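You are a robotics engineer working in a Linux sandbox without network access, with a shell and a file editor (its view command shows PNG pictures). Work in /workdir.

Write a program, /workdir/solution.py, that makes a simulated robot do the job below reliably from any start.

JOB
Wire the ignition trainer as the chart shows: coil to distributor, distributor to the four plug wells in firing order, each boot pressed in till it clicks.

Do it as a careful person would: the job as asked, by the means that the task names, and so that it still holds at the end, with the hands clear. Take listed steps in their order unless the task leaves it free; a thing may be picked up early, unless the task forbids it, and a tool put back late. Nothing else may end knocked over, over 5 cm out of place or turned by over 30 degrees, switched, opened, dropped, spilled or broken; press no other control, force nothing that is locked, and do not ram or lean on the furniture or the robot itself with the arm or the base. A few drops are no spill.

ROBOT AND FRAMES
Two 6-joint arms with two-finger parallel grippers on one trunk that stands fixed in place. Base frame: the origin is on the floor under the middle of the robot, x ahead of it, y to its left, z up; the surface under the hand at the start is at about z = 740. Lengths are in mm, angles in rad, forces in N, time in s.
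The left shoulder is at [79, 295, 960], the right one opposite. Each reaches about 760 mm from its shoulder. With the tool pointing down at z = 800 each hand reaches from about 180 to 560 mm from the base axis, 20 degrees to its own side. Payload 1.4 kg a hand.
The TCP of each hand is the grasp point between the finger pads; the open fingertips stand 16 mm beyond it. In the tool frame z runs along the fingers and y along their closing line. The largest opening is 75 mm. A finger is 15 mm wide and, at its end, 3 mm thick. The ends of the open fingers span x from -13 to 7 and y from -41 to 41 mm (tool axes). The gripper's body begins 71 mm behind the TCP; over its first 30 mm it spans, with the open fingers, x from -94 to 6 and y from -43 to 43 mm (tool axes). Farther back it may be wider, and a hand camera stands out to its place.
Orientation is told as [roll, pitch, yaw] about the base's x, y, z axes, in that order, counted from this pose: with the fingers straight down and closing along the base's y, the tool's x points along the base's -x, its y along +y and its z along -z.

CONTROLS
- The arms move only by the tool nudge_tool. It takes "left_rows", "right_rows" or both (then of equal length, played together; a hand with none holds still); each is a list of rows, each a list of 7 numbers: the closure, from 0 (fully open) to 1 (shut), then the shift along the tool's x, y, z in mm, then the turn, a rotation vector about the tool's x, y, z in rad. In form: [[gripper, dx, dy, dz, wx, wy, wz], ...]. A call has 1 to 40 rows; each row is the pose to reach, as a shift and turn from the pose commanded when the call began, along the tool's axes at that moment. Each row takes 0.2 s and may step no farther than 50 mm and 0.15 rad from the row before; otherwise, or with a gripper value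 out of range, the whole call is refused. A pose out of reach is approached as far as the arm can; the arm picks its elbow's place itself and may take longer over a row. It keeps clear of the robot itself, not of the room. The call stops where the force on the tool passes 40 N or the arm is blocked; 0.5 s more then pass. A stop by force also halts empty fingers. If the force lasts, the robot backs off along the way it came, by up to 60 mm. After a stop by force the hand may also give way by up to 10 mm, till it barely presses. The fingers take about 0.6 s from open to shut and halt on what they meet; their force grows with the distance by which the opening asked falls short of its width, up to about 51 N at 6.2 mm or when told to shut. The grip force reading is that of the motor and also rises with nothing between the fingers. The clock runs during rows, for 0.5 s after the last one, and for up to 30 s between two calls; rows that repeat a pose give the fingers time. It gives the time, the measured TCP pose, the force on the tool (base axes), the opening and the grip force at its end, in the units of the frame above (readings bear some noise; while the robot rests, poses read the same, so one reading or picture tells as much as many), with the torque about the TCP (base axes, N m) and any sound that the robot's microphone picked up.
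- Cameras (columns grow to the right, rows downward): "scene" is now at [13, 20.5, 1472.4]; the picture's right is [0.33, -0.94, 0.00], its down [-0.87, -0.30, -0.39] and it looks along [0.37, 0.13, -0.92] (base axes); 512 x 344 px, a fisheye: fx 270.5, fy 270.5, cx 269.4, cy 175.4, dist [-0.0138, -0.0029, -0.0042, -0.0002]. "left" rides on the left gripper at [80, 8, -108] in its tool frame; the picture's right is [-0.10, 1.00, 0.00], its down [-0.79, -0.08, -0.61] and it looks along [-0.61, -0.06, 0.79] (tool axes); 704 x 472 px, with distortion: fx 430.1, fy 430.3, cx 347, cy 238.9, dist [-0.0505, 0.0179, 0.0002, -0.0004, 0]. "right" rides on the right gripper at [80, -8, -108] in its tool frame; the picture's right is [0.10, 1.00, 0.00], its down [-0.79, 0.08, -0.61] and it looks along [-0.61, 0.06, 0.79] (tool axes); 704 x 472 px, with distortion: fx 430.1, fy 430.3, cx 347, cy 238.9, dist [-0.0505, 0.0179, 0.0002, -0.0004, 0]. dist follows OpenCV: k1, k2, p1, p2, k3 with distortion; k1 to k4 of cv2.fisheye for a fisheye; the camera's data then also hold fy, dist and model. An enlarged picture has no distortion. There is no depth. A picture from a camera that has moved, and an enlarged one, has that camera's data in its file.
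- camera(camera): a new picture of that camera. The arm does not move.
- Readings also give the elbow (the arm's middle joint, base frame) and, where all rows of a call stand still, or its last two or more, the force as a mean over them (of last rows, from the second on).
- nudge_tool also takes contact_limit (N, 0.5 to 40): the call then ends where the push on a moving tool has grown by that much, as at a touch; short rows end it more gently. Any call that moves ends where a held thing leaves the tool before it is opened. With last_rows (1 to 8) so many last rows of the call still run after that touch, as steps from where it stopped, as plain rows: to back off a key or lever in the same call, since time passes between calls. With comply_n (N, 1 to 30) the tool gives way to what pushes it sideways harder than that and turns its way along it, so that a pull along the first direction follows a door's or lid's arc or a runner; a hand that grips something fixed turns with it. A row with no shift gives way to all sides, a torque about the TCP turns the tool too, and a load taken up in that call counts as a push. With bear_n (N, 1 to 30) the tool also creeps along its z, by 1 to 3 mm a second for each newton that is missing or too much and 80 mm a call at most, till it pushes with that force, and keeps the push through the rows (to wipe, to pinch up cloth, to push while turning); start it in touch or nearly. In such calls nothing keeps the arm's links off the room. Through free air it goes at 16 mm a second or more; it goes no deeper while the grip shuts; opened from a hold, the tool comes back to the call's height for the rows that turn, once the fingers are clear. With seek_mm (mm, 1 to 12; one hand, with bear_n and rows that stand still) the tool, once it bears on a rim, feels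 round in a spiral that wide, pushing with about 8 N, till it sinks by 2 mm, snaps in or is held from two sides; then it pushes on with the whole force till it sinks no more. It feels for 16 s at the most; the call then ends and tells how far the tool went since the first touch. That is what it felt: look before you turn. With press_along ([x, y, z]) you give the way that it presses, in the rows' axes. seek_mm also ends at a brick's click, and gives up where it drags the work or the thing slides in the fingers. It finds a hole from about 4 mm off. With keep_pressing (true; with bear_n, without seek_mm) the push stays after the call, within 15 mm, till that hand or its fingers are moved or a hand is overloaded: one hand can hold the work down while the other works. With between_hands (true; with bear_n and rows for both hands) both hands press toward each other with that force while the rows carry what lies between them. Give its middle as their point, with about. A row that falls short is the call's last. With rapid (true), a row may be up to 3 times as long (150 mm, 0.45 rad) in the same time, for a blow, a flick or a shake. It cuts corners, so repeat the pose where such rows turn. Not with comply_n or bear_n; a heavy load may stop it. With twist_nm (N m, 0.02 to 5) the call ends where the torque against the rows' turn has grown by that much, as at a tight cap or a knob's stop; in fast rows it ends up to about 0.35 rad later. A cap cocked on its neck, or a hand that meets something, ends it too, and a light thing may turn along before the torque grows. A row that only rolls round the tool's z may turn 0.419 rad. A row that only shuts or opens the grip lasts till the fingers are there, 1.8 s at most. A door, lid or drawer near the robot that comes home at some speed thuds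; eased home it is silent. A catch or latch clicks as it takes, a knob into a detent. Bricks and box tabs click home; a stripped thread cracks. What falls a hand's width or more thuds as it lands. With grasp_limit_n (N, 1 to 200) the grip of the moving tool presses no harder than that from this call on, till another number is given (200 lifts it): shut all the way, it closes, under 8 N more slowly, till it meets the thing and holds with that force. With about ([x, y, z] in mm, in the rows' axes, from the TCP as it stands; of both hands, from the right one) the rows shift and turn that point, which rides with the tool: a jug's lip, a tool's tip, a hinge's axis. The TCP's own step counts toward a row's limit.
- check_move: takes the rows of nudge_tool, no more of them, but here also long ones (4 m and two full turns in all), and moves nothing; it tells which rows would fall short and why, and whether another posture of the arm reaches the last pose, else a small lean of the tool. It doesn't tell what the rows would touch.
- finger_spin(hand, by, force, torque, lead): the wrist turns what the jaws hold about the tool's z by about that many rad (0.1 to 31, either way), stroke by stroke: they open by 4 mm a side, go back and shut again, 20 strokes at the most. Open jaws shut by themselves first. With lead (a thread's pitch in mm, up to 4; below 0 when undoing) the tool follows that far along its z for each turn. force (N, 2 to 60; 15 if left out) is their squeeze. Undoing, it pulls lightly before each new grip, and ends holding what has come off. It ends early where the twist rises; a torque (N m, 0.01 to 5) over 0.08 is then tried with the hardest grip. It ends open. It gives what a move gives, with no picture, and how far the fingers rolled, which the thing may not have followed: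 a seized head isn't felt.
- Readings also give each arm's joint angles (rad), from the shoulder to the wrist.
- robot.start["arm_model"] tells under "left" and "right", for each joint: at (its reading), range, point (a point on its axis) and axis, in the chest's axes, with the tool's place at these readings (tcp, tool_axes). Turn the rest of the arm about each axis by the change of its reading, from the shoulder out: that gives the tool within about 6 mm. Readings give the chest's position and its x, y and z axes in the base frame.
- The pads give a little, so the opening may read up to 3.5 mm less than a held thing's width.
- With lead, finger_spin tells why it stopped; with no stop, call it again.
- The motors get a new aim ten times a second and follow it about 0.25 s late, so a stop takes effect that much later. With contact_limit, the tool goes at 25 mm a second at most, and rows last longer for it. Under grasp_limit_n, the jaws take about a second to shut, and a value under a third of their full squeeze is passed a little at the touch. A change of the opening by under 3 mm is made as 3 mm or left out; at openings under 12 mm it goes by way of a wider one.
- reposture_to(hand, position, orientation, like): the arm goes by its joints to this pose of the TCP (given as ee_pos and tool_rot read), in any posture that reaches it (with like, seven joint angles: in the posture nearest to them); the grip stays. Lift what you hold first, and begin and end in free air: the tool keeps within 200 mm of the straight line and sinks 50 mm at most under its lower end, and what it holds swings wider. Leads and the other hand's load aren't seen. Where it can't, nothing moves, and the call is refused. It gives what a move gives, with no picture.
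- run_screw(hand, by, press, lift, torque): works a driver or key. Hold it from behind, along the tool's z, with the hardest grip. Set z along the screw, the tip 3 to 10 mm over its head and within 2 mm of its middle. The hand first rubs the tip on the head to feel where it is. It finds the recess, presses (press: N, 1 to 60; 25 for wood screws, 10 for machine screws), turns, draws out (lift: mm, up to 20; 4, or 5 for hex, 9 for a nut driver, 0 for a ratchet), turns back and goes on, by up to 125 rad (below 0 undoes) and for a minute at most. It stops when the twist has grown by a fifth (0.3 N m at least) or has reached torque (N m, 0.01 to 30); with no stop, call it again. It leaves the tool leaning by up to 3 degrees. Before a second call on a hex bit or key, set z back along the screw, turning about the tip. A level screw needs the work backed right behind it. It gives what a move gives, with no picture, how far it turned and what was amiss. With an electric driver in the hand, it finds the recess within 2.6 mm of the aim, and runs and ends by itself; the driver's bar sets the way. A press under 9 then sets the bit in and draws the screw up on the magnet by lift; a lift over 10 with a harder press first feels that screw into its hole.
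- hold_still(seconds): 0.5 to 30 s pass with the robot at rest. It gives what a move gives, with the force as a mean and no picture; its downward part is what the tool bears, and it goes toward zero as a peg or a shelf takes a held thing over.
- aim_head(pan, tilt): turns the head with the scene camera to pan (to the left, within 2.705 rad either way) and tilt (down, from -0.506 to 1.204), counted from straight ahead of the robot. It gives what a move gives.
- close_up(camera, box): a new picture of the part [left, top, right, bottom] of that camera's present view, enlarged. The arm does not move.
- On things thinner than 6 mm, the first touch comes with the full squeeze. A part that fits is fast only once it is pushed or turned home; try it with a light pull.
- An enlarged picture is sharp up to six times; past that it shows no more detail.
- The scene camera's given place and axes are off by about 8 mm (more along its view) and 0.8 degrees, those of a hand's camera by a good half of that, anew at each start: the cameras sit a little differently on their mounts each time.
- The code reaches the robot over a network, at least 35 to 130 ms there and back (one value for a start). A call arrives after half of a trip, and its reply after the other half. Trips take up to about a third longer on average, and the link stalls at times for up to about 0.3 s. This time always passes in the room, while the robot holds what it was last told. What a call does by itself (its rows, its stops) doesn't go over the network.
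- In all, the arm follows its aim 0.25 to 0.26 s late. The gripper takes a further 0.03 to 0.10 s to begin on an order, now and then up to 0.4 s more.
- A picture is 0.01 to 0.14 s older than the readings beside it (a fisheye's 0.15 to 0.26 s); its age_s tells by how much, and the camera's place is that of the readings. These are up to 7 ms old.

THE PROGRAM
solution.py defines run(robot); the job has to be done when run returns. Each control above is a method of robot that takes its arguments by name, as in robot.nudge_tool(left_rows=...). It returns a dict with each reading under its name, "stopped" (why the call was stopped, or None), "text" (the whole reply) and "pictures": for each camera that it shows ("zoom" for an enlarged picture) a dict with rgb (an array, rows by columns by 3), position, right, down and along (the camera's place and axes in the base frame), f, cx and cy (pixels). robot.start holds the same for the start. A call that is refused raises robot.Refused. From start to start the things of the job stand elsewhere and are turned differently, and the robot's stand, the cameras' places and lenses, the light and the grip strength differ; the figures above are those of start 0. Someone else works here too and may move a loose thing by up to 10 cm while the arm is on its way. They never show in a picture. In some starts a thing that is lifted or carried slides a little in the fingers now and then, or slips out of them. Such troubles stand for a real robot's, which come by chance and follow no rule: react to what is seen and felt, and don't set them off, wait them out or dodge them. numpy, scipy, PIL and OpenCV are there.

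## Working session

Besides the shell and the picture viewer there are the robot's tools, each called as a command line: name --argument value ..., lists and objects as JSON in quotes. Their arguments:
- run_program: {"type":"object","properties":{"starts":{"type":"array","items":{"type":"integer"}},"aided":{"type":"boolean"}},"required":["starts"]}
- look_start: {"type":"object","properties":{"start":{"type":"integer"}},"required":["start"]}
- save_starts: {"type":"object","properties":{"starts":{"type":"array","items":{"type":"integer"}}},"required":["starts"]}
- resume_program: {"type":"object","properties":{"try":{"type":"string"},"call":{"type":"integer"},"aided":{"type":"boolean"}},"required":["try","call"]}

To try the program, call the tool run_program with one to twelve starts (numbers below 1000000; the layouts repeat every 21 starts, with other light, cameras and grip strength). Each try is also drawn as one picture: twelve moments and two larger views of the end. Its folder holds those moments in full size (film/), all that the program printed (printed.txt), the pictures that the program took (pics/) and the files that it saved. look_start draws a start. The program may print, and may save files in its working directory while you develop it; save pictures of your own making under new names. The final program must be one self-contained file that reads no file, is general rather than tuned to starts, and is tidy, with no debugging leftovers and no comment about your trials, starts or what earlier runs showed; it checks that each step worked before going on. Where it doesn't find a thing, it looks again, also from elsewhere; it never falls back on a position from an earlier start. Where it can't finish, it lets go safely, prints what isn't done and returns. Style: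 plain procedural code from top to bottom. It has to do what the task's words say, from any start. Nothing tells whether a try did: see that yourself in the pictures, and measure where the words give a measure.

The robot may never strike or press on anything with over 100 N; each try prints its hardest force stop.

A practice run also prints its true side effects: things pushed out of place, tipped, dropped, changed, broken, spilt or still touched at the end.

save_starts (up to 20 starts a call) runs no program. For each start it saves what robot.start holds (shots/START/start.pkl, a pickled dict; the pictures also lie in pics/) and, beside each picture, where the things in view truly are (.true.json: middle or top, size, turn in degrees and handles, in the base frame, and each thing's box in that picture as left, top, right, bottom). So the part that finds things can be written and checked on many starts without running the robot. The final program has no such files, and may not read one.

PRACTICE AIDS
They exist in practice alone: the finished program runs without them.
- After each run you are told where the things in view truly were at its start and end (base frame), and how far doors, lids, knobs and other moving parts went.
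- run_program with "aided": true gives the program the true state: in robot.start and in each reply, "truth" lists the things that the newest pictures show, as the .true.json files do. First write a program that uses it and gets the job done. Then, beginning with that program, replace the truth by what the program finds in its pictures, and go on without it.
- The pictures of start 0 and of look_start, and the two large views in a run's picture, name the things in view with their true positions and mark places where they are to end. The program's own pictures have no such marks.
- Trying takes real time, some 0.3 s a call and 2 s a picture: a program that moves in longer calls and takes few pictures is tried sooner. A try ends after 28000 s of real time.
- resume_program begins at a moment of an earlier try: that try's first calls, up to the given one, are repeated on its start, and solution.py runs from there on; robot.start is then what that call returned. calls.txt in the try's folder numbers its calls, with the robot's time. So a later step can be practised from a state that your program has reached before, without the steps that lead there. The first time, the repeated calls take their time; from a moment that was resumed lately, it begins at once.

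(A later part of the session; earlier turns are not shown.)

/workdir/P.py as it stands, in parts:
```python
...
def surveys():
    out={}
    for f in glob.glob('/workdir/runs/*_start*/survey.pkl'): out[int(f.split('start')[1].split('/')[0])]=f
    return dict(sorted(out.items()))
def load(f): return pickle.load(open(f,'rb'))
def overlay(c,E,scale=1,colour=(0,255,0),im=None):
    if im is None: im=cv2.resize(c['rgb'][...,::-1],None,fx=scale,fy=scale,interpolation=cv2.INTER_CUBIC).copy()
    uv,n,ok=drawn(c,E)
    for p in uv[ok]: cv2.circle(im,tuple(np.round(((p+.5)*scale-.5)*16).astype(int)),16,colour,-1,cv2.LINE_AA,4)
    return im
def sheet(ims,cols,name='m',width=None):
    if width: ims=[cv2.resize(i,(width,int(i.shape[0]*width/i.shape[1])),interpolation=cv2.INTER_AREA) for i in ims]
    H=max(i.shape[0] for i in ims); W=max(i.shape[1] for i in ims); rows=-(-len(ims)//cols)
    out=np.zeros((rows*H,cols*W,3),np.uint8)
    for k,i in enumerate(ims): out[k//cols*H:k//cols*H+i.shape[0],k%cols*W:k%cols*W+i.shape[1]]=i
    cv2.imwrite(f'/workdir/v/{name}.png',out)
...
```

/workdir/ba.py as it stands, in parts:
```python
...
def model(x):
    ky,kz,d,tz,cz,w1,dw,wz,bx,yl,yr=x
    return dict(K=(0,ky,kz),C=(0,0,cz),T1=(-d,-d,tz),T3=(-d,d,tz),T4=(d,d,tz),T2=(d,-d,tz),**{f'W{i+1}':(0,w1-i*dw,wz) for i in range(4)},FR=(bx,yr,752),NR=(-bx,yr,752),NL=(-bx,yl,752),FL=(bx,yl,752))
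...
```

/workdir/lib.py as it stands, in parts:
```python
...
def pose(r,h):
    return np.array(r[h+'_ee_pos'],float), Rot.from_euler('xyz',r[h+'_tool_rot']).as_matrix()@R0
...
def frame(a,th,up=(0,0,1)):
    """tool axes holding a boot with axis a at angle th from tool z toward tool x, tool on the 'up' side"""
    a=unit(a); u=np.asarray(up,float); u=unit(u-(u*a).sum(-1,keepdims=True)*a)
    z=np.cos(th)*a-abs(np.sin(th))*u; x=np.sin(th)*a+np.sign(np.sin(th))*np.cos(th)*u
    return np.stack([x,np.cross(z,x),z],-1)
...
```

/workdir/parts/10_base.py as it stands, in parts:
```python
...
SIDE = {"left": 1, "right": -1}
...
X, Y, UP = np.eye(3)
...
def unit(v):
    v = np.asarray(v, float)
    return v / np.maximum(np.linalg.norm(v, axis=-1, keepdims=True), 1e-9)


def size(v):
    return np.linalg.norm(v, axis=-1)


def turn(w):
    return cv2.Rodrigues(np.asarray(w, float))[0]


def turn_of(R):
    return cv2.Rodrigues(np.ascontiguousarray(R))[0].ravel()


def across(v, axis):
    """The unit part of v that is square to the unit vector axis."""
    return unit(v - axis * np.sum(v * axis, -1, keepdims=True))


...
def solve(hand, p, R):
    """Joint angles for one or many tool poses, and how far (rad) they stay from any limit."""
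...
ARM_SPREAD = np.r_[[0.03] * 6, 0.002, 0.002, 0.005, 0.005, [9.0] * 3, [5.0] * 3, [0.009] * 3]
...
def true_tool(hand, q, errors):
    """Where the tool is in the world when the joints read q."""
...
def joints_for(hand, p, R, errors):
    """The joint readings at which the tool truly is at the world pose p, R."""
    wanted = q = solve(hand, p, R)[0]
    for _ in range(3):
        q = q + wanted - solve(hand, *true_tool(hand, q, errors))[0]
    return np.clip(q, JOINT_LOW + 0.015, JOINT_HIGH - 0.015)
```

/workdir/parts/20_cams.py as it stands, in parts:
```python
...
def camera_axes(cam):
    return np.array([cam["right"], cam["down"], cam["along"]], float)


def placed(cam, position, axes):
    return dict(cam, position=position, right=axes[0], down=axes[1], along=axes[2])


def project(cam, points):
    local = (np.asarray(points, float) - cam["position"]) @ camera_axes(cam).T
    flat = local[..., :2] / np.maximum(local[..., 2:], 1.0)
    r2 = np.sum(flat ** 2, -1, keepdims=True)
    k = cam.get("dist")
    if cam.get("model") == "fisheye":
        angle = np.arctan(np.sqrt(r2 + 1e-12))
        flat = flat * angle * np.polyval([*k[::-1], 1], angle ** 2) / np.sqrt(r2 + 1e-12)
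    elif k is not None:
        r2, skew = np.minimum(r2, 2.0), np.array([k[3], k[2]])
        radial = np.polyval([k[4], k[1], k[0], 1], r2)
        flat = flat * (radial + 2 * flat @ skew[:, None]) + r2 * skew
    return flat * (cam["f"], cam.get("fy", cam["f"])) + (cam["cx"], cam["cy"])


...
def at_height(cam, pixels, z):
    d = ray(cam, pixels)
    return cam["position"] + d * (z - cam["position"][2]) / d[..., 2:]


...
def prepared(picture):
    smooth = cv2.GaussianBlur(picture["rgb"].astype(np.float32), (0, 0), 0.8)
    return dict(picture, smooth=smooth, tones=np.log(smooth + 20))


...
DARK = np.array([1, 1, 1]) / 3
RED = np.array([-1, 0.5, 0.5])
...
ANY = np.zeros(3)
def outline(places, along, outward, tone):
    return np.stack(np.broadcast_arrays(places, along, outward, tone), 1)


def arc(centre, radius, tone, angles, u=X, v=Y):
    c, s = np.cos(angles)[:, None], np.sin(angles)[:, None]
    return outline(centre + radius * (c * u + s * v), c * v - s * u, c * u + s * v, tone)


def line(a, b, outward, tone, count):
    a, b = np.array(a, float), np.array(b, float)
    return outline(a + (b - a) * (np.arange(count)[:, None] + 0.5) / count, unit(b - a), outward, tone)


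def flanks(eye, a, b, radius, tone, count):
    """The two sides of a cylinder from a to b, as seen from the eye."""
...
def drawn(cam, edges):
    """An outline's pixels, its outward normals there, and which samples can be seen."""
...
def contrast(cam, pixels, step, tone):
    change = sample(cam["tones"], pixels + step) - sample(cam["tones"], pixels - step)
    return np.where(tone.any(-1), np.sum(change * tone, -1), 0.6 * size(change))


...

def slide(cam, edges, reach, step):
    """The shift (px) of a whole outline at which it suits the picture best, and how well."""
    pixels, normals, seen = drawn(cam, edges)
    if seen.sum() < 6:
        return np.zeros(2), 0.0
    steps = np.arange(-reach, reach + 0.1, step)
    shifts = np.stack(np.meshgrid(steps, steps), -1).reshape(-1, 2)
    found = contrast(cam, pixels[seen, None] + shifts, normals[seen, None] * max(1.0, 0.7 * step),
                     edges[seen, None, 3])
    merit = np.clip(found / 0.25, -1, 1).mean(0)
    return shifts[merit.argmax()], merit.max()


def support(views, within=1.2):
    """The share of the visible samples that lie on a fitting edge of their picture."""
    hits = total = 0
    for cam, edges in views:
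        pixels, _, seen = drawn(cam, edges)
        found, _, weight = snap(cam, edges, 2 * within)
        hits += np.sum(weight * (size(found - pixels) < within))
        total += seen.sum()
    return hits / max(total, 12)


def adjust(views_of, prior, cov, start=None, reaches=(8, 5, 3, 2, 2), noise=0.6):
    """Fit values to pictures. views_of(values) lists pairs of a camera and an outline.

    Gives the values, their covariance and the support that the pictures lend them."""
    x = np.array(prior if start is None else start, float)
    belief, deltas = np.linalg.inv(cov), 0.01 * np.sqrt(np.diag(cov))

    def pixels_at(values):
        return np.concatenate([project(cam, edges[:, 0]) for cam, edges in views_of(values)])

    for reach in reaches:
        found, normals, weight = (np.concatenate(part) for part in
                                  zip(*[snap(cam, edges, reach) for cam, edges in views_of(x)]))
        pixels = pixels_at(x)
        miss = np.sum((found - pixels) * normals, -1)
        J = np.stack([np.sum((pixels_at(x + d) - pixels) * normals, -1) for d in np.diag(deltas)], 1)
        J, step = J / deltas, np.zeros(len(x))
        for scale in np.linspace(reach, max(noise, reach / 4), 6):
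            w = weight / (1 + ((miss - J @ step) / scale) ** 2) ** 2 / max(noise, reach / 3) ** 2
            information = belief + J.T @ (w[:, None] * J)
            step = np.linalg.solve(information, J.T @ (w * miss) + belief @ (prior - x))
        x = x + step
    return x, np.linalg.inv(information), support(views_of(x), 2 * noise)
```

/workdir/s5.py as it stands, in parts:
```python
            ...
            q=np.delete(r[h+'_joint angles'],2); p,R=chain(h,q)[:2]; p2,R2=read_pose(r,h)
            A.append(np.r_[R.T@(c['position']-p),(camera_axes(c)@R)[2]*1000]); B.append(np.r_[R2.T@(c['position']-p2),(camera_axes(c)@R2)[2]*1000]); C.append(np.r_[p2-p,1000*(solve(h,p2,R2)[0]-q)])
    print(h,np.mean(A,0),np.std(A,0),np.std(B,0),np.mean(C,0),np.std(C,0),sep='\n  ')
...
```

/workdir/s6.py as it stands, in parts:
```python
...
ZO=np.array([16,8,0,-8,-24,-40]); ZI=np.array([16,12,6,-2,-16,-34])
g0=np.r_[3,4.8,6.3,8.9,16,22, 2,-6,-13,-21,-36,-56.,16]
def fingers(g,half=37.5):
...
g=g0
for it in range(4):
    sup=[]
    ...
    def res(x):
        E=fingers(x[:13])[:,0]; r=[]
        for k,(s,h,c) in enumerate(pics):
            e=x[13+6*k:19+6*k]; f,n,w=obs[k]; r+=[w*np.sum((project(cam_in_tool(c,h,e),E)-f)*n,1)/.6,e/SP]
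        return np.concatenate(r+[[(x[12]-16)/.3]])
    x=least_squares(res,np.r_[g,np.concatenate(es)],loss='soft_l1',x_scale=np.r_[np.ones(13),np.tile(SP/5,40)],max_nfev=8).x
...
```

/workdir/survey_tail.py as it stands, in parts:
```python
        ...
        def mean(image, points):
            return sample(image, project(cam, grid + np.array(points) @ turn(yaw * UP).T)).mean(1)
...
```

View /workdir/v/m.png

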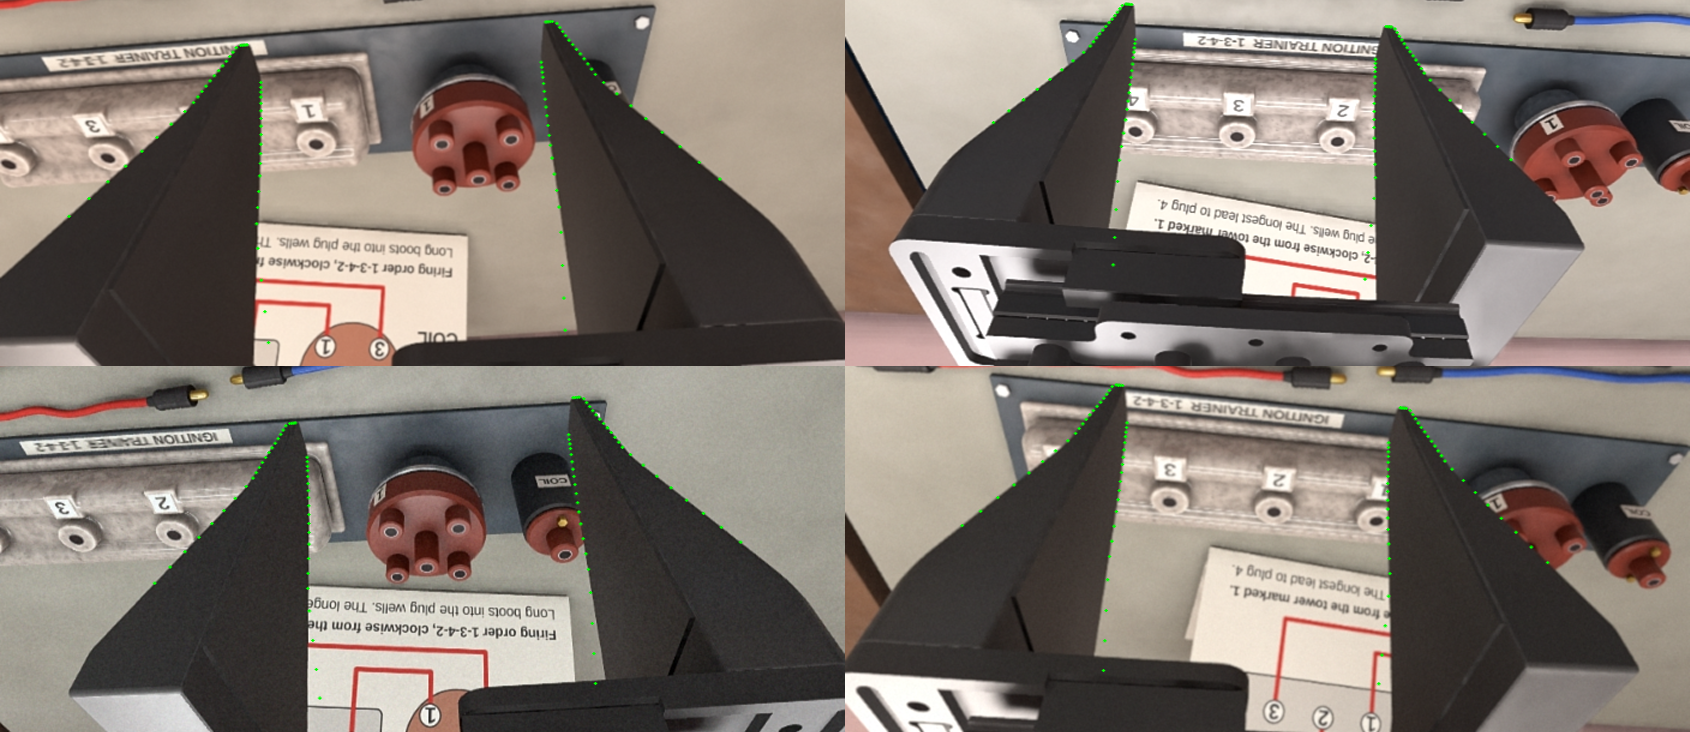

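```bash
cd /workdir; python - <<'E'
s=open('s6.py').read()
s=s.replace("g0=np.r_[3,4.8,6.3,8.9,16,22, 2,-6,-13,-21,-36,-56.,16]","g0=np.r_[3,4,5.6,6.8,12.9,19.7, -4.8,-8.4,-13.5,-18.5,-27,-39.,16]").replace("[(x[12]-16)/.3]","[(x[12]-16)/.3,x[0]-3]").replace("range(4)","range(3)")
open('s6.py','w').write(s)
E
time python s6.py
```

```text
[  3.     3.98   5.57   6.67  12.69  19.47  -4.72  -8.31 -13.86 -19.99 -28.95 -40.9   16.  ] 0.8625305571790897 0.6704545454545454 
 [-0.59 -0.04  0.66 -0.27  3.52 -0.51] [4.16 3.82 5.56 5.79 4.76 8.93]
[  3.     3.99   5.55   6.67  12.69  19.47  -4.84  -8.39 -14.05 -20.13 -29.03 -41.09  16.  ] 0.9126871086521582 0.7331588607845884 
 [-0.62 -0.18  0.74 -0.68  3.69 -1.39] [4.17 3.6  5.56 4.93 4.49 7.35]
[  3.     3.99   5.57   6.69  12.74  19.52  -4.92  -8.45 -14.1  -20.16 -29.1  -41.2   16.  ] 0.9111858285105591 0.7345795616959081 
 [-0.56 -0.19  0.84 -0.62  3.36 -1.47] [4.17 3.26 5.56 4.31 4.31 5.78]
real	0m42.833s
user	0m43.546s
sys	0m0.823s
```

```bash
cd /workdir
cat > s7.py <<'E'
from P import *
d=load(surveys()[3])
g=lambda im:(255*(im[...,::-1]/255.)**.8).astype(np.uint8)
sheet([g(c['rgb']) for c in d['trainer']],3)
E
python s7.py
```

```text
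(no output)
```

View /workdir/v/m.png

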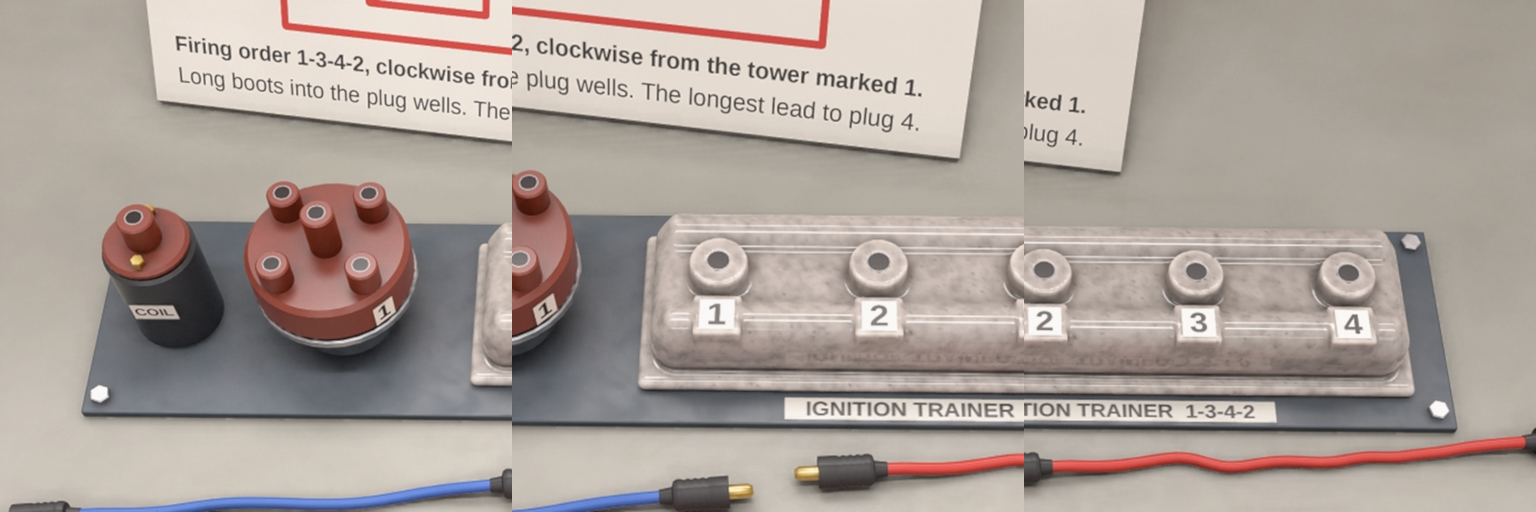

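```bash
cd /workdir; cat > tr.py <<'E'
from P import *
G=dict(near=-70,far=70,right=-460,left=152.4,top=748, coil_y=104,coil_z=842.5,coil_tr=11,coil_base=826,coil_r=28,coil_rim=815,
 centre_z=849,tow=25,tow_z=835,tow_r=10,cap_r=50,cap_top=818,cap_low=796,disc=4.7,well_y=-126,pitch=88,well_z=802,well_r=5.65,boss_r=16,cover_top=790,
 fl_x=47,fl_l=-86,fl_r=-431,lab_n=-66,lab_f=-53,lab_l=-170,lab_r=-350,bolt_x=61,bolt_l=144,bolt_r=-451,bolt_rad=5.3,bolt_z=752,num_x=-30,num_z=792)
def sockets(g):
    t=g['tow']; S={'coil':(0,g['coil_y'],g['coil_z']),'centre':(0,0,g['centre_z'])}
    for n,(a,b) in {1:(-1,-1),3:(-1,1),4:(1,1),2:(1,-1)}.items(): S[f'tower {n}']=(a*t,b*t,g['tow_z'])
    for i in range(4): S[f'well {i+1}']=(0,g['well_y']-g['pitch']*i,g['well_z'])
    return {k:np.array(v,float) for k,v in S.items()}
def solids(g):
    # x,y,half x,half y,radius,top
    S=sockets(g); out=[(0,(g['left']+g['right'])/2,70,(g['left']-g['right'])/2,0,748),(0,-258,28,155,10,g['cover_top']),(0,0,0,0,g['cap_r'],g['cap_top']+3),(0,g['coil_y'],0,0,g['coil_r'],g['coil_base'])]
    out+=[(p[0],p[1],0,0,g['boss_r'] if 'well' in k else g['tow_r'],p[2]) for k,p in S.items()]
    return np.array(out,float)
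def gap(S,P):
    d=np.maximum(np.abs(P[...,None,:2]-S[:,:2])-S[:,2:4],0)
    return np.maximum(size(d)-S[:,4],P[...,None,2]-S[:,5]).min(-1)
def visible(g,eye,E):
    t=np.array([3,6,10,15,21,28,36,45,55,70,90,115,150.])
    P=E[:,None,0]+unit(eye-E[:,0])[:,None]*t[:,None]
    return (gap(solids(g),P)>-1.5).all(1)
ring=np.linspace(0,2*np.pi,12,endpoint=False)
def tr_edges(g,eye):
    near,far,right,left,top=[g[k] for k in('near','far','right','left','top')]; E=[]
    def rim(a,b,out,tone,n,hi,lo):
        z=lo if (eye[:2]-np.array(a))@out[:2]>0 else hi
        E.append(line([*a,z],[*b,z],out,tone,n))
    rim((near,right),(near,left),-X,DARK,50,top,740); rim((far,right),(far,left),X,DARK,30,top,740)
    rim((near,left),(far,left),Y,DARK,14,top,740); rim((near,right),(far,right),-Y,DARK,14,top,740)
    n,f,l,r=[g['lab_'+k] for k in 'nflr']
    E+=[line([n,l,top],[n,r,top],-X,-DARK,12),line([f,l,top],[f,r,top],X,-DARK,12),line([n,l,top],[f,l,top],Y,-DARK,5),line([n,r,top],[f,r,top],-Y,-DARK,5)]
    rim((-g['fl_x'],g['fl_l']),(-g['fl_x'],g['fl_r']),-X,-DARK,20,753,top)
    rim((-g['fl_x'],g['fl_l']),(g['fl_x'],g['fl_l']),Y,-DARK,8,753,top); rim((-g['fl_x'],g['fl_r']),(g['fl_x'],g['fl_r']),-Y,-DARK,8,753,top)
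    for y in (g['bolt_l'],g['bolt_r']): E.append(arc(np.array([-g['bolt_x'],y,g['bolt_z']]),g['bolt_rad'],-DARK,ring[::2]))
    for k,p in sockets(g).items():
        if 'well' in k:
            E.append(arc(p,g['well_r'],DARK,ring)); E.append(flanks(eye,p-3*UP,p-9*UP,g['boss_r'],ANY,2))
        else:
            E.append(arc(p,g['disc'],DARK,ring))
            E.append(flanks(eye,p-2*UP,p-11*UP,g['coil_tr'] if k=='coil' else g['tow_r'],ANY,3))
    E.append(flanks(eye,(g['cap_low']+2)*UP,(g['cap_top']-2)*UP,g['cap_r'],RED,6))
    b=np.arctan2(eye[1],eye[0]); E.append(arc(g['cap_low']*UP,g['cap_r'],RED,b+np.linspace(-1.2,1.2,14))); E[-1][:,2]=-UP
    c=np.array([0,g['coil_y'],0]); E.append(flanks(eye,c+755*UP,c+805*UP,g['coil_r'],DARK,6))
    return np.concatenate(E)
def shifted(cam,e,origin=np.zeros(3),yaw=0):
    Q=turn(-yaw*UP); return placed(cam,Q@(cam['position']+e[:3]-origin),camera_axes(cam)@turn(e[3:6]).T@Q.T)
def rough(f):
    import re
    return np.array([float(v) for v in re.findall(r'[-\d.]+',open(f.replace('survey.pkl','log.txt')).read().split('[')[1].split(']')[0])])
def scene_views(g,cams,x,keep=None):
    out=[]
    for c in cams:
        cc=shifted(c,x[3:],np.r_[x[:2],0],x[2]); E=tr_edges(g,cc['position']); out.append((cc,E if keep is None else E[keep]))
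    return out
def fit_scene(g,cams,o):
    x0=np.r_[o[:2],0,np.zeros(6)]; keep=visible(g,cams[0]['position']-o,tr_edges(g,cams[0]['position']-o)); x=x0.copy()
    sh=[slide(c,E,50,2.5) for c,E in scene_views(g,cams,x,keep)]
    c=cams[0]; x[:2]=at_height(c,project(c,o+835*UP)+sh[0][0],835)[:2]
    x,cov,su=adjust(lambda x:scene_views(g,cams,x,keep),x0,np.diag(np.r_[50,50,.1,6,6,10,.012,.012,.012]**2),x,(20,14,8,5,3,2))
    return x,cov,su,keep
if __name__=='__main__':
    for s,f in surveys().items():
        d=load(f); cams=[prepared(c) for c in d['trainer']]; x,cov,su,keep=fit_scene(G,cams,rough(f)); print(s,x*[1,1,1e3,1,1,1,1e3,1e3,1e3],round(su,2))
        if s==3: sheet([overlay(c,E,1.15) for c,E in scene_views(G,cams,x,keep)],3)
E
time python tr.py
```

```text
0 [455.22 173.67   3.8   -0.29   0.09   2.46  -0.   -22.6    0.3 ] 0.52
1 [493.01 239.81   6.64  -0.19   0.    -7.71   1.47 -18.81   0.1 ] 0.52
2 [507.62  57.3   10.63  -0.84   0.05  -4.45 -12.67 -64.34   0.03] 0.43
3 [507.08 165.4   -6.25  -0.03   0.14 -20.04  -7.89 -13.11   0.42] 0.52
4 [500.32  61.19  -9.96  -0.01   0.05 -23.98  -9.56 -18.4    0.28] 0.53
5 [494.11 136.81  18.6   -0.14   0.19 -12.67 -16.1  -21.17   0.17] 0.52
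6 [511.57 150.52 -12.02   0.19   0.07 -17.13  -6.29  -2.22   0.24] 0.51
7 [514.83  19.69   2.65  -0.14   0.07  -3.02 -11.21 -12.48   0.1 ] 0.53
8 [554.45 113.95   3.24  -0.14  -0.06 -14.23   4.14 -16.78  -0.11] 0.53
11 [510.98  75.21   4.51  -0.09  -0.    -6.18   1.61  -6.61  -0.  ] 0.55
13 [506.88  77.87   5.08  -0.32   0.03  -4.84  -1.1  -21.95   0.17] 0.54
16 [462.74 118.19   0.15  -0.33   0.03  -1.45   2.69 -25.63   0.21] 0.52
19 [508.13 177.42  -3.91  -0.19   0.18  -7.67 -12.95 -21.53   0.56] 0.53
real	0m9.127s
user	0m8.922s
sys	0m0.267s
```

View /workdir/v/m.png

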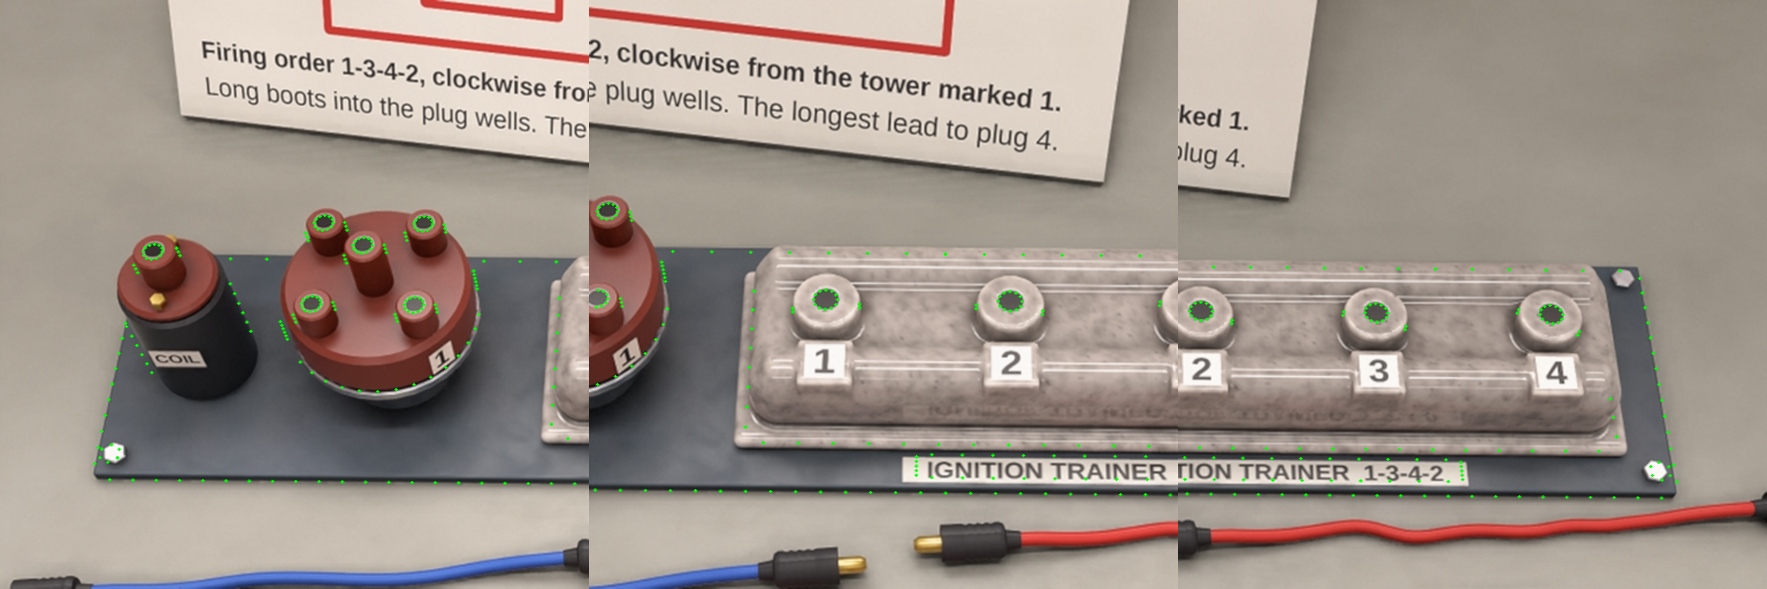

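```bash
cd /workdir; python - <<'E'
s=open('parts/20_cams.py').read()
i=s.index('def slide('); j=s.index('def support(')
s=s[:i]+'''def search(views_of, prior, cov, count=6000):
    """The values, of the many that the prior allows, at which the outlines suit their pictures best.

    views_of(values) lists pairs of a camera and an outline. Gives the values and their merit."""
    root, dice, parts = np.linalg.cholesky(cov), np.random.default_rng(0), []
    nudged = [views_of(prior + 0.05 * column) for column in root.T]
    for k, (cam, edges) in enumerate(views_of(prior)):
        pixels, normals, seen = drawn(cam, edges)
        seen = np.flatnonzero(seen)[::1 + seen.sum() // 160]
        slopes = np.array([(project(v[k][0], v[k][1][seen, 0]) - pixels[seen]) / 0.05 for v in nudged])
        if len(seen):
            parts.append((cam, pixels[seen, None], normals[seen, None], edges[seen, None, 3], slopes))
    if not parts:
        return prior, 0.0
    slopes = np.concatenate([part[4] for part in parts], 1)
    motion = np.einsum("inc,jnc->ij", slopes, slopes) / slopes.shape[1]
    step = max(np.sqrt(np.trace(motion)) / 6, 2.0)
    draws = 1.2 * dice.standard_normal((count, len(prior)))
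    while True:
        merit = np.concatenate([
            np.clip(contrast(cam, pixels + np.einsum("di,inc->ndc", draws, slope), step * normals, tone)
                    / 0.25, -1, 1) for cam, pixels, normals, tone, slope in parts]).mean(0)
        merit -= 0.006 * np.sum(draws ** 2, 1)
        best = draws[np.argsort(-merit)[:40]]
        if step < 1.6:
            return prior + root @ best[0], merit.max()
        spread = np.linalg.cholesky(np.linalg.inv(2 * np.eye(len(prior)) + 2 * motion / step ** 2))
        draws = (best[:, None] + dice.standard_normal((40, 30, len(prior))) @ spread.T)
        draws, step = np.vstack([best, *draws]), step / 1.5


'''+s[j:]
s=s.replace('''    """Fit values to pictures. views_of(values) lists pairs of a camera and an outline.

    Gives the values, their covariance and the support that the pictures lend them."""''','''    """Fit values to pictures: the values, their covariance and the support that they find."""''')
s=s.replace('''def project(cam''','''def nudged_camera(cam, change):
    """The camera after a shift (the first three values) and a turn about its own place."""
    return placed(cam, cam["position"] + change[:3], camera_axes(cam) @ turn(change[3:6]).T)


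def project(cam''')
open('parts/20_cams.py','w').write(s)
E
cat > parts/25_hand.py <<'E'


# ---------------------------------------------------------------- the hand and its camera

# A finger, in tool axes and outward from its inner face: its ridge on the camera's side and the
# slanting edge of its inner face.
FINGER_RIDGE = np.array([(6.5, 3, 16), (6.5, 4, 8), (6.5, 5.6, 0), (6.5, 6.7, -8), (6.5, 12.7, -24),
                         (6.5, 19.5, -40)])
FINGER_SLANT = np.array([(-4.9, 0, 16), (-8.4, 0, 12), (-14.1, 0, 6), (-20.2, 0, -2), (-29.1, 0, -16),
                         (-41.2, 0, -34)])


def mount(hand, errors=np.zeros(19)):
    """The hand camera's place and axes in the tool's frame."""
    s = SIDE[hand]
    along = unit([-0.609, -0.06 * s, 0.791])
    right = across(np.array([-0.0975 * s, 0.995, 0]), along)
    axes = np.array([right, np.cross(along, right), along])
    return np.array([79.8, 7.8 * s, -108]) + errors[13:16], axes @ turn(errors[16:19]).T


def joints_at_picture(hand, picture):
    place, axes = mount(hand)
    R = camera_axes(picture).T @ axes
    return solve(hand, picture["position"] - R @ place, R)[0]


def hand_camera(hand, picture, errors):
    """The picture with the place and axes that its camera truly had, by the error model."""
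    p, R = true_tool(hand, picture["joints"], errors)
    place, axes = mount(hand, errors)
    return placed(picture, p + R @ place, axes @ R.T)


def finger_outline(opening):
    parts = []
    for s in (1, -1):
        ridge, slant = ((edge + (0, opening / 2, 0)) * (1, s, 1) for edge in (FINGER_RIDGE, FINGER_SLANT))
        parts += [line(a, b, s * Y, DARK, 4) for a, b in itertools.pairwise(ridge)]
        parts += [line(a, b, (UP - X) / 2 - s * Y, DARK, 4) for a, b in itertools.pairwise(slant)]
        parts.append(line(ridge[0] - 2.7 * s * Y, ridge[0] - 0.5 * s * Y, UP, DARK, 4))
    return np.concatenate(parts)


def blotted(cam, bodies, rim):
    """A mask of what convex bodies, given by their corners, hide from the camera."""
    mask = np.zeros(cam["rgb"].shape[:2], np.uint8)
    for corners in bodies:
        hull = cv2.convexHull(np.clip(project(cam, corners), -9000, 9000).astype(np.int32))
        cv2.fillConvexPoly(mask, hull, 1)
        cv2.polylines(mask, [hull], True, 1, rim)
    return mask


def finger_bodies(opening):
    """The fingers, slice by slice, in the tool's frame."""
    ridge = np.vstack([FINGER_RIDGE, (6.5, 27, -64)])
    bodies = []
    for s, (a, b) in itertools.product((1, -1), itertools.pairwise(ridge)):
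        corners = [corner for x, y, z in (a, b) for corner in
                   ((x, y, z), (x, 0, z), (np.interp(z, (-64, -2, 16), (-62, -20.2, -4.9)), 0, z))]
        bodies.append((np.array(corners) + (0, opening / 2, 0)) * (1, s, 1))
    return bodies + [np.array(list(itertools.product((7, -94), (-70, 70), (-56, -66))))]


def find_mount(hand, picture, opening, errors, cov):
    """Refine the camera's mount from the fingers in its picture; also tell how well they fit."""
    edges = finger_outline(opening)

    def views_of(values):
        return [(placed(picture, *mount(hand, np.r_[errors[:13], values])), edges)]

    start = search(views_of, errors[13:], cov[13:, 13:])[0]
    values, spread, fit = adjust(views_of, errors[13:], cov[13:, 13:], start, (5, 3, 2))
    errors, cov = np.r_[errors[:13], values], cov.copy()
    cov[13:, 13:] = spread + np.diag([0.3] * 3 + [0.002] * 3) ** 2
    return errors, cov, fit


PICTURE_NOISE = np.diag([0.8] * 3 + [0.004] * 3) ** 2  # of a camera's pose, beyond the error model


def learn_from(hand, picture, edges_for, errors, cov):
    """Fit a hand picture to outlines in the world, and let the error model follow.

    Gives the fitted camera, the new errors and their covariance, and the fit's support."""
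    def change_from(cam, values):
        other = hand_camera(hand, picture, values)
        return np.r_[other["position"] - cam["position"], turn_of(camera_axes(other).T @ camera_axes(cam))]

    cam = hand_camera(hand, picture, errors)
    J = np.stack([change_from(cam, errors + d) for d in np.diag(0.01 * ARM_SPREAD)], 1) / (0.01 * ARM_SPREAD)
    S = J @ cov @ J.T + PICTURE_NOISE
    edges = edges_for(cam["position"])
    change = search(lambda values: [(nudged_camera(cam, values), edges)], np.zeros(6), S)[0]
    edges = edges_for(cam["position"] + change[:3])
    change, spread, fit = adjust(lambda values: [(nudged_camera(cam, values), edges)], np.zeros(6), S, change,
                                 (6, 4, 2.5, 2), 0.8)
    gain = cov @ J.T @ np.linalg.inv(S)
    learnt = errors + gain @ change
    learnt += gain @ (J @ (learnt - errors) - change_from(cam, learnt))
    return nudged_camera(cam, change), learnt, cov - gain @ (S - spread) @ gain.T, fit
E
python - <<'E'
s=open('/workdir/tr.py').read()
s=s.replace("coil_r=28","coil_r=26").replace("cap_r=50","cap_r=49").replace("fl_x=47,fl_l=-86,fl_r=-431,lab_n=-66,lab_f=-53,lab_l=-170,lab_r=-350","fl_x=51,fl_l=-82,fl_r=-436,lab_n=-67,lab_f=-54,lab_l=-163,lab_r=-353").replace("(0,-258,28,155,10,","(0,-258,34,160,10,")
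i=s.index("    sh=[slide"); j=s.index("    return x,cov,su,keep")
s=s[:i]+'''    C=np.diag(np.r_[12,12,.02,3,3,8,.005,.005,.005]**2)
    x=search(lambda x:scene_views(g,cams,x,keep),x0,C)[0]
    x,cov,su=adjust(lambda x:scene_views(g,cams,x,keep),x0,np.diag(np.r_[50,50,.1,6,6,10,.01,.01,.01]**2),x,(8,5,3,2))
'''+s[j:]
open('/workdir/tr.py','w').write(s)
E
cat > s8.py <<'E'
from tr import *
import time
def world_edges(g,x):
    o=np.r_[x[:2],0]; Q=turn(x[2]*UP)
    def f(eye):
        e=Q.T@(eye-o); E=tr_edges(g,e); E=E[visible(g,e,E)].copy(); E[:,:3]=E[:,:3]@Q.T; E[:,0]+=o; return E
    return f
out={}; ims=[]
for s,f in surveys().items():
    d=load(f); cams=[prepared(c) for c in d['trainer']]; x,cov,su,keep=fit_scene(G,cams,rough(f)); print(s,x*[1,1,1e3,1,1,1,1e3,1e3,1e3],round(su,2),end=' ')
    out[s]=dict(x=x,views=[])
    for h in SIDE:
        e=np.zeros(19); C=np.diag(ARM_SPREAD**2); pics=[d['start']['pictures'][h]]+[p for r,p in d[h]]
        pics=[prepared(p) for p in pics]
        e,C,fit=find_mount(h,pics[0],75,e,C); print('|',h[0],round(fit,2),end=': ')
        for p in pics:
            p['joints']=joints_at_picture(h,p); p['hidden']=blotted(placed(p,*mount(h,e)),finger_bodies(75),7)
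            c,e2,C2,fit=learn_from(h,p,world_edges(G,x),e,C); print(round(fit,2),end=' ')
            if fit>.4: e,C=e2,C2; out[s]['views'].append((h,{k:v for k,v in c.items() if k not in('smooth','tones')}))
            if s==3 : ims.append(overlay(c,world_edges(G,x)(c['position'])))
    print()
pickle.dump(out,open('s8.pkl','wb')); sheet(ims[:3]+ims[5:8],3,width=600)
E
time python s8.py
```

```text
0 [437.54 170.73   7.53  -0.04   0.14  13.42  -3.85   3.23   0.13] 0.55 | l 0.94: 0.79 0.72 0.59 0.72 0.75 | r 0.91: 0.77 0.74 0.74 0.68 0.79 
1 [492.01 239.74   6.54  -0.18   0.01  -6.86   1.39 -17.25   0.06] 0.55 | l 0.88: 0.73 0.73 0.55 0.66 0.67 | r 0.99: 0.77 0.7 0.7 0.79 0.8 
2 [432.38  65.01   3.     0.26  -0.07 -10.32   3.08  16.55  -0.18] 0.53 | l 0.51: 0.75 0.6 0.7 0.46 0.62 | r 0.93: 0.76 0.67 0.66 0.64 0.72 
3 [506.37 165.53  -6.56  -0.03   0.14 -19.36  -7.71 -11.88   0.27] 0.57 | l 0.89: 0.78 0.77 0.68 0.79 0.68 | r 0.91: 0.73 0.68 0.74 0.59 0.72 
4 [500.    61.21 -10.1   -0.01   0.06 -23.55  -9.58 -17.77   0.18] 0.59 | l 0.81: 0.8 0.53 0.53 0.08 0.25 | r 0.95: 0.73 0.7 0.63 0.63 0.63 
5 [492.6  136.69  18.49  -0.12   0.19 -11.42 -16.29 -18.8    0.09] 0.59 | l 0.86: 0.8 0.64 0.63 0.62 0.67 | r 0.96: 0.82 0.63 0.72 0.65 0.71 
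6 [509.75 150.49 -12.12   0.22   0.07 -15.74  -6.3    0.56   0.16] 0.59 | l 0.98: 0.76 0.71 0.51 0.65 0.68 | r 0.85: 0.78 0.63 0.77 0.56 0.68 
7 [514.4   19.7    2.69  -0.14   0.08  -2.47 -11.26 -11.68   0.06] 0.59 | l 0.93: 0.54 0.65 0.5 0.25 0.34 | r 0.92: 0.72 0.65 0.58 0.5 0.69 
8 [547.55 114.01   3.34  -0.04  -0.05  -8.83   4.11  -6.51  -0.1 ] 0.6 | l 0.94: 0.75 0.64 0.78 0.62 0.64 | r 0.97: 0.75 0.62 0.58 0.67 0.81 
11 [510.01  75.38   4.31  -0.08  -0.    -5.36   1.81  -5.09  -0.  ] 0.59 | l 0.81: 0.76 0.61 0.8 0.63 0.69 | r 0.98: 0.77 0.65 0.72 0.58 0.58 
13 [505.49  78.03   4.83  -0.3    0.03  -3.61  -0.95 -19.7    0.12] 0.59 | l 0.9: 0.84 0.64 0.8 0.66 0.69 | r 0.94: 0.74 0.72 0.63 0.68 0.75 
16 [442.19 116.28   2.04  -0.03   0.06  11.86   0.12   5.31   0.05] 0.51 | l 0.85: 0.81 0.78 0.68 0.67 0.63 | r 0.97: 0.75 0.72 0.65 0.72 0.63 
19 [503.65 177.14  -4.1   -0.13   0.19  -4.43 -13.24 -14.87   0.36] 0.56 | l 0.85: 0.76 0.73 0.71 0.75 0.65 | r 0.88: 0.74 0.6 0.59 0.77 0.67 
real	0m32.779s
user	0m30.035s
sys	0m2.300s
```

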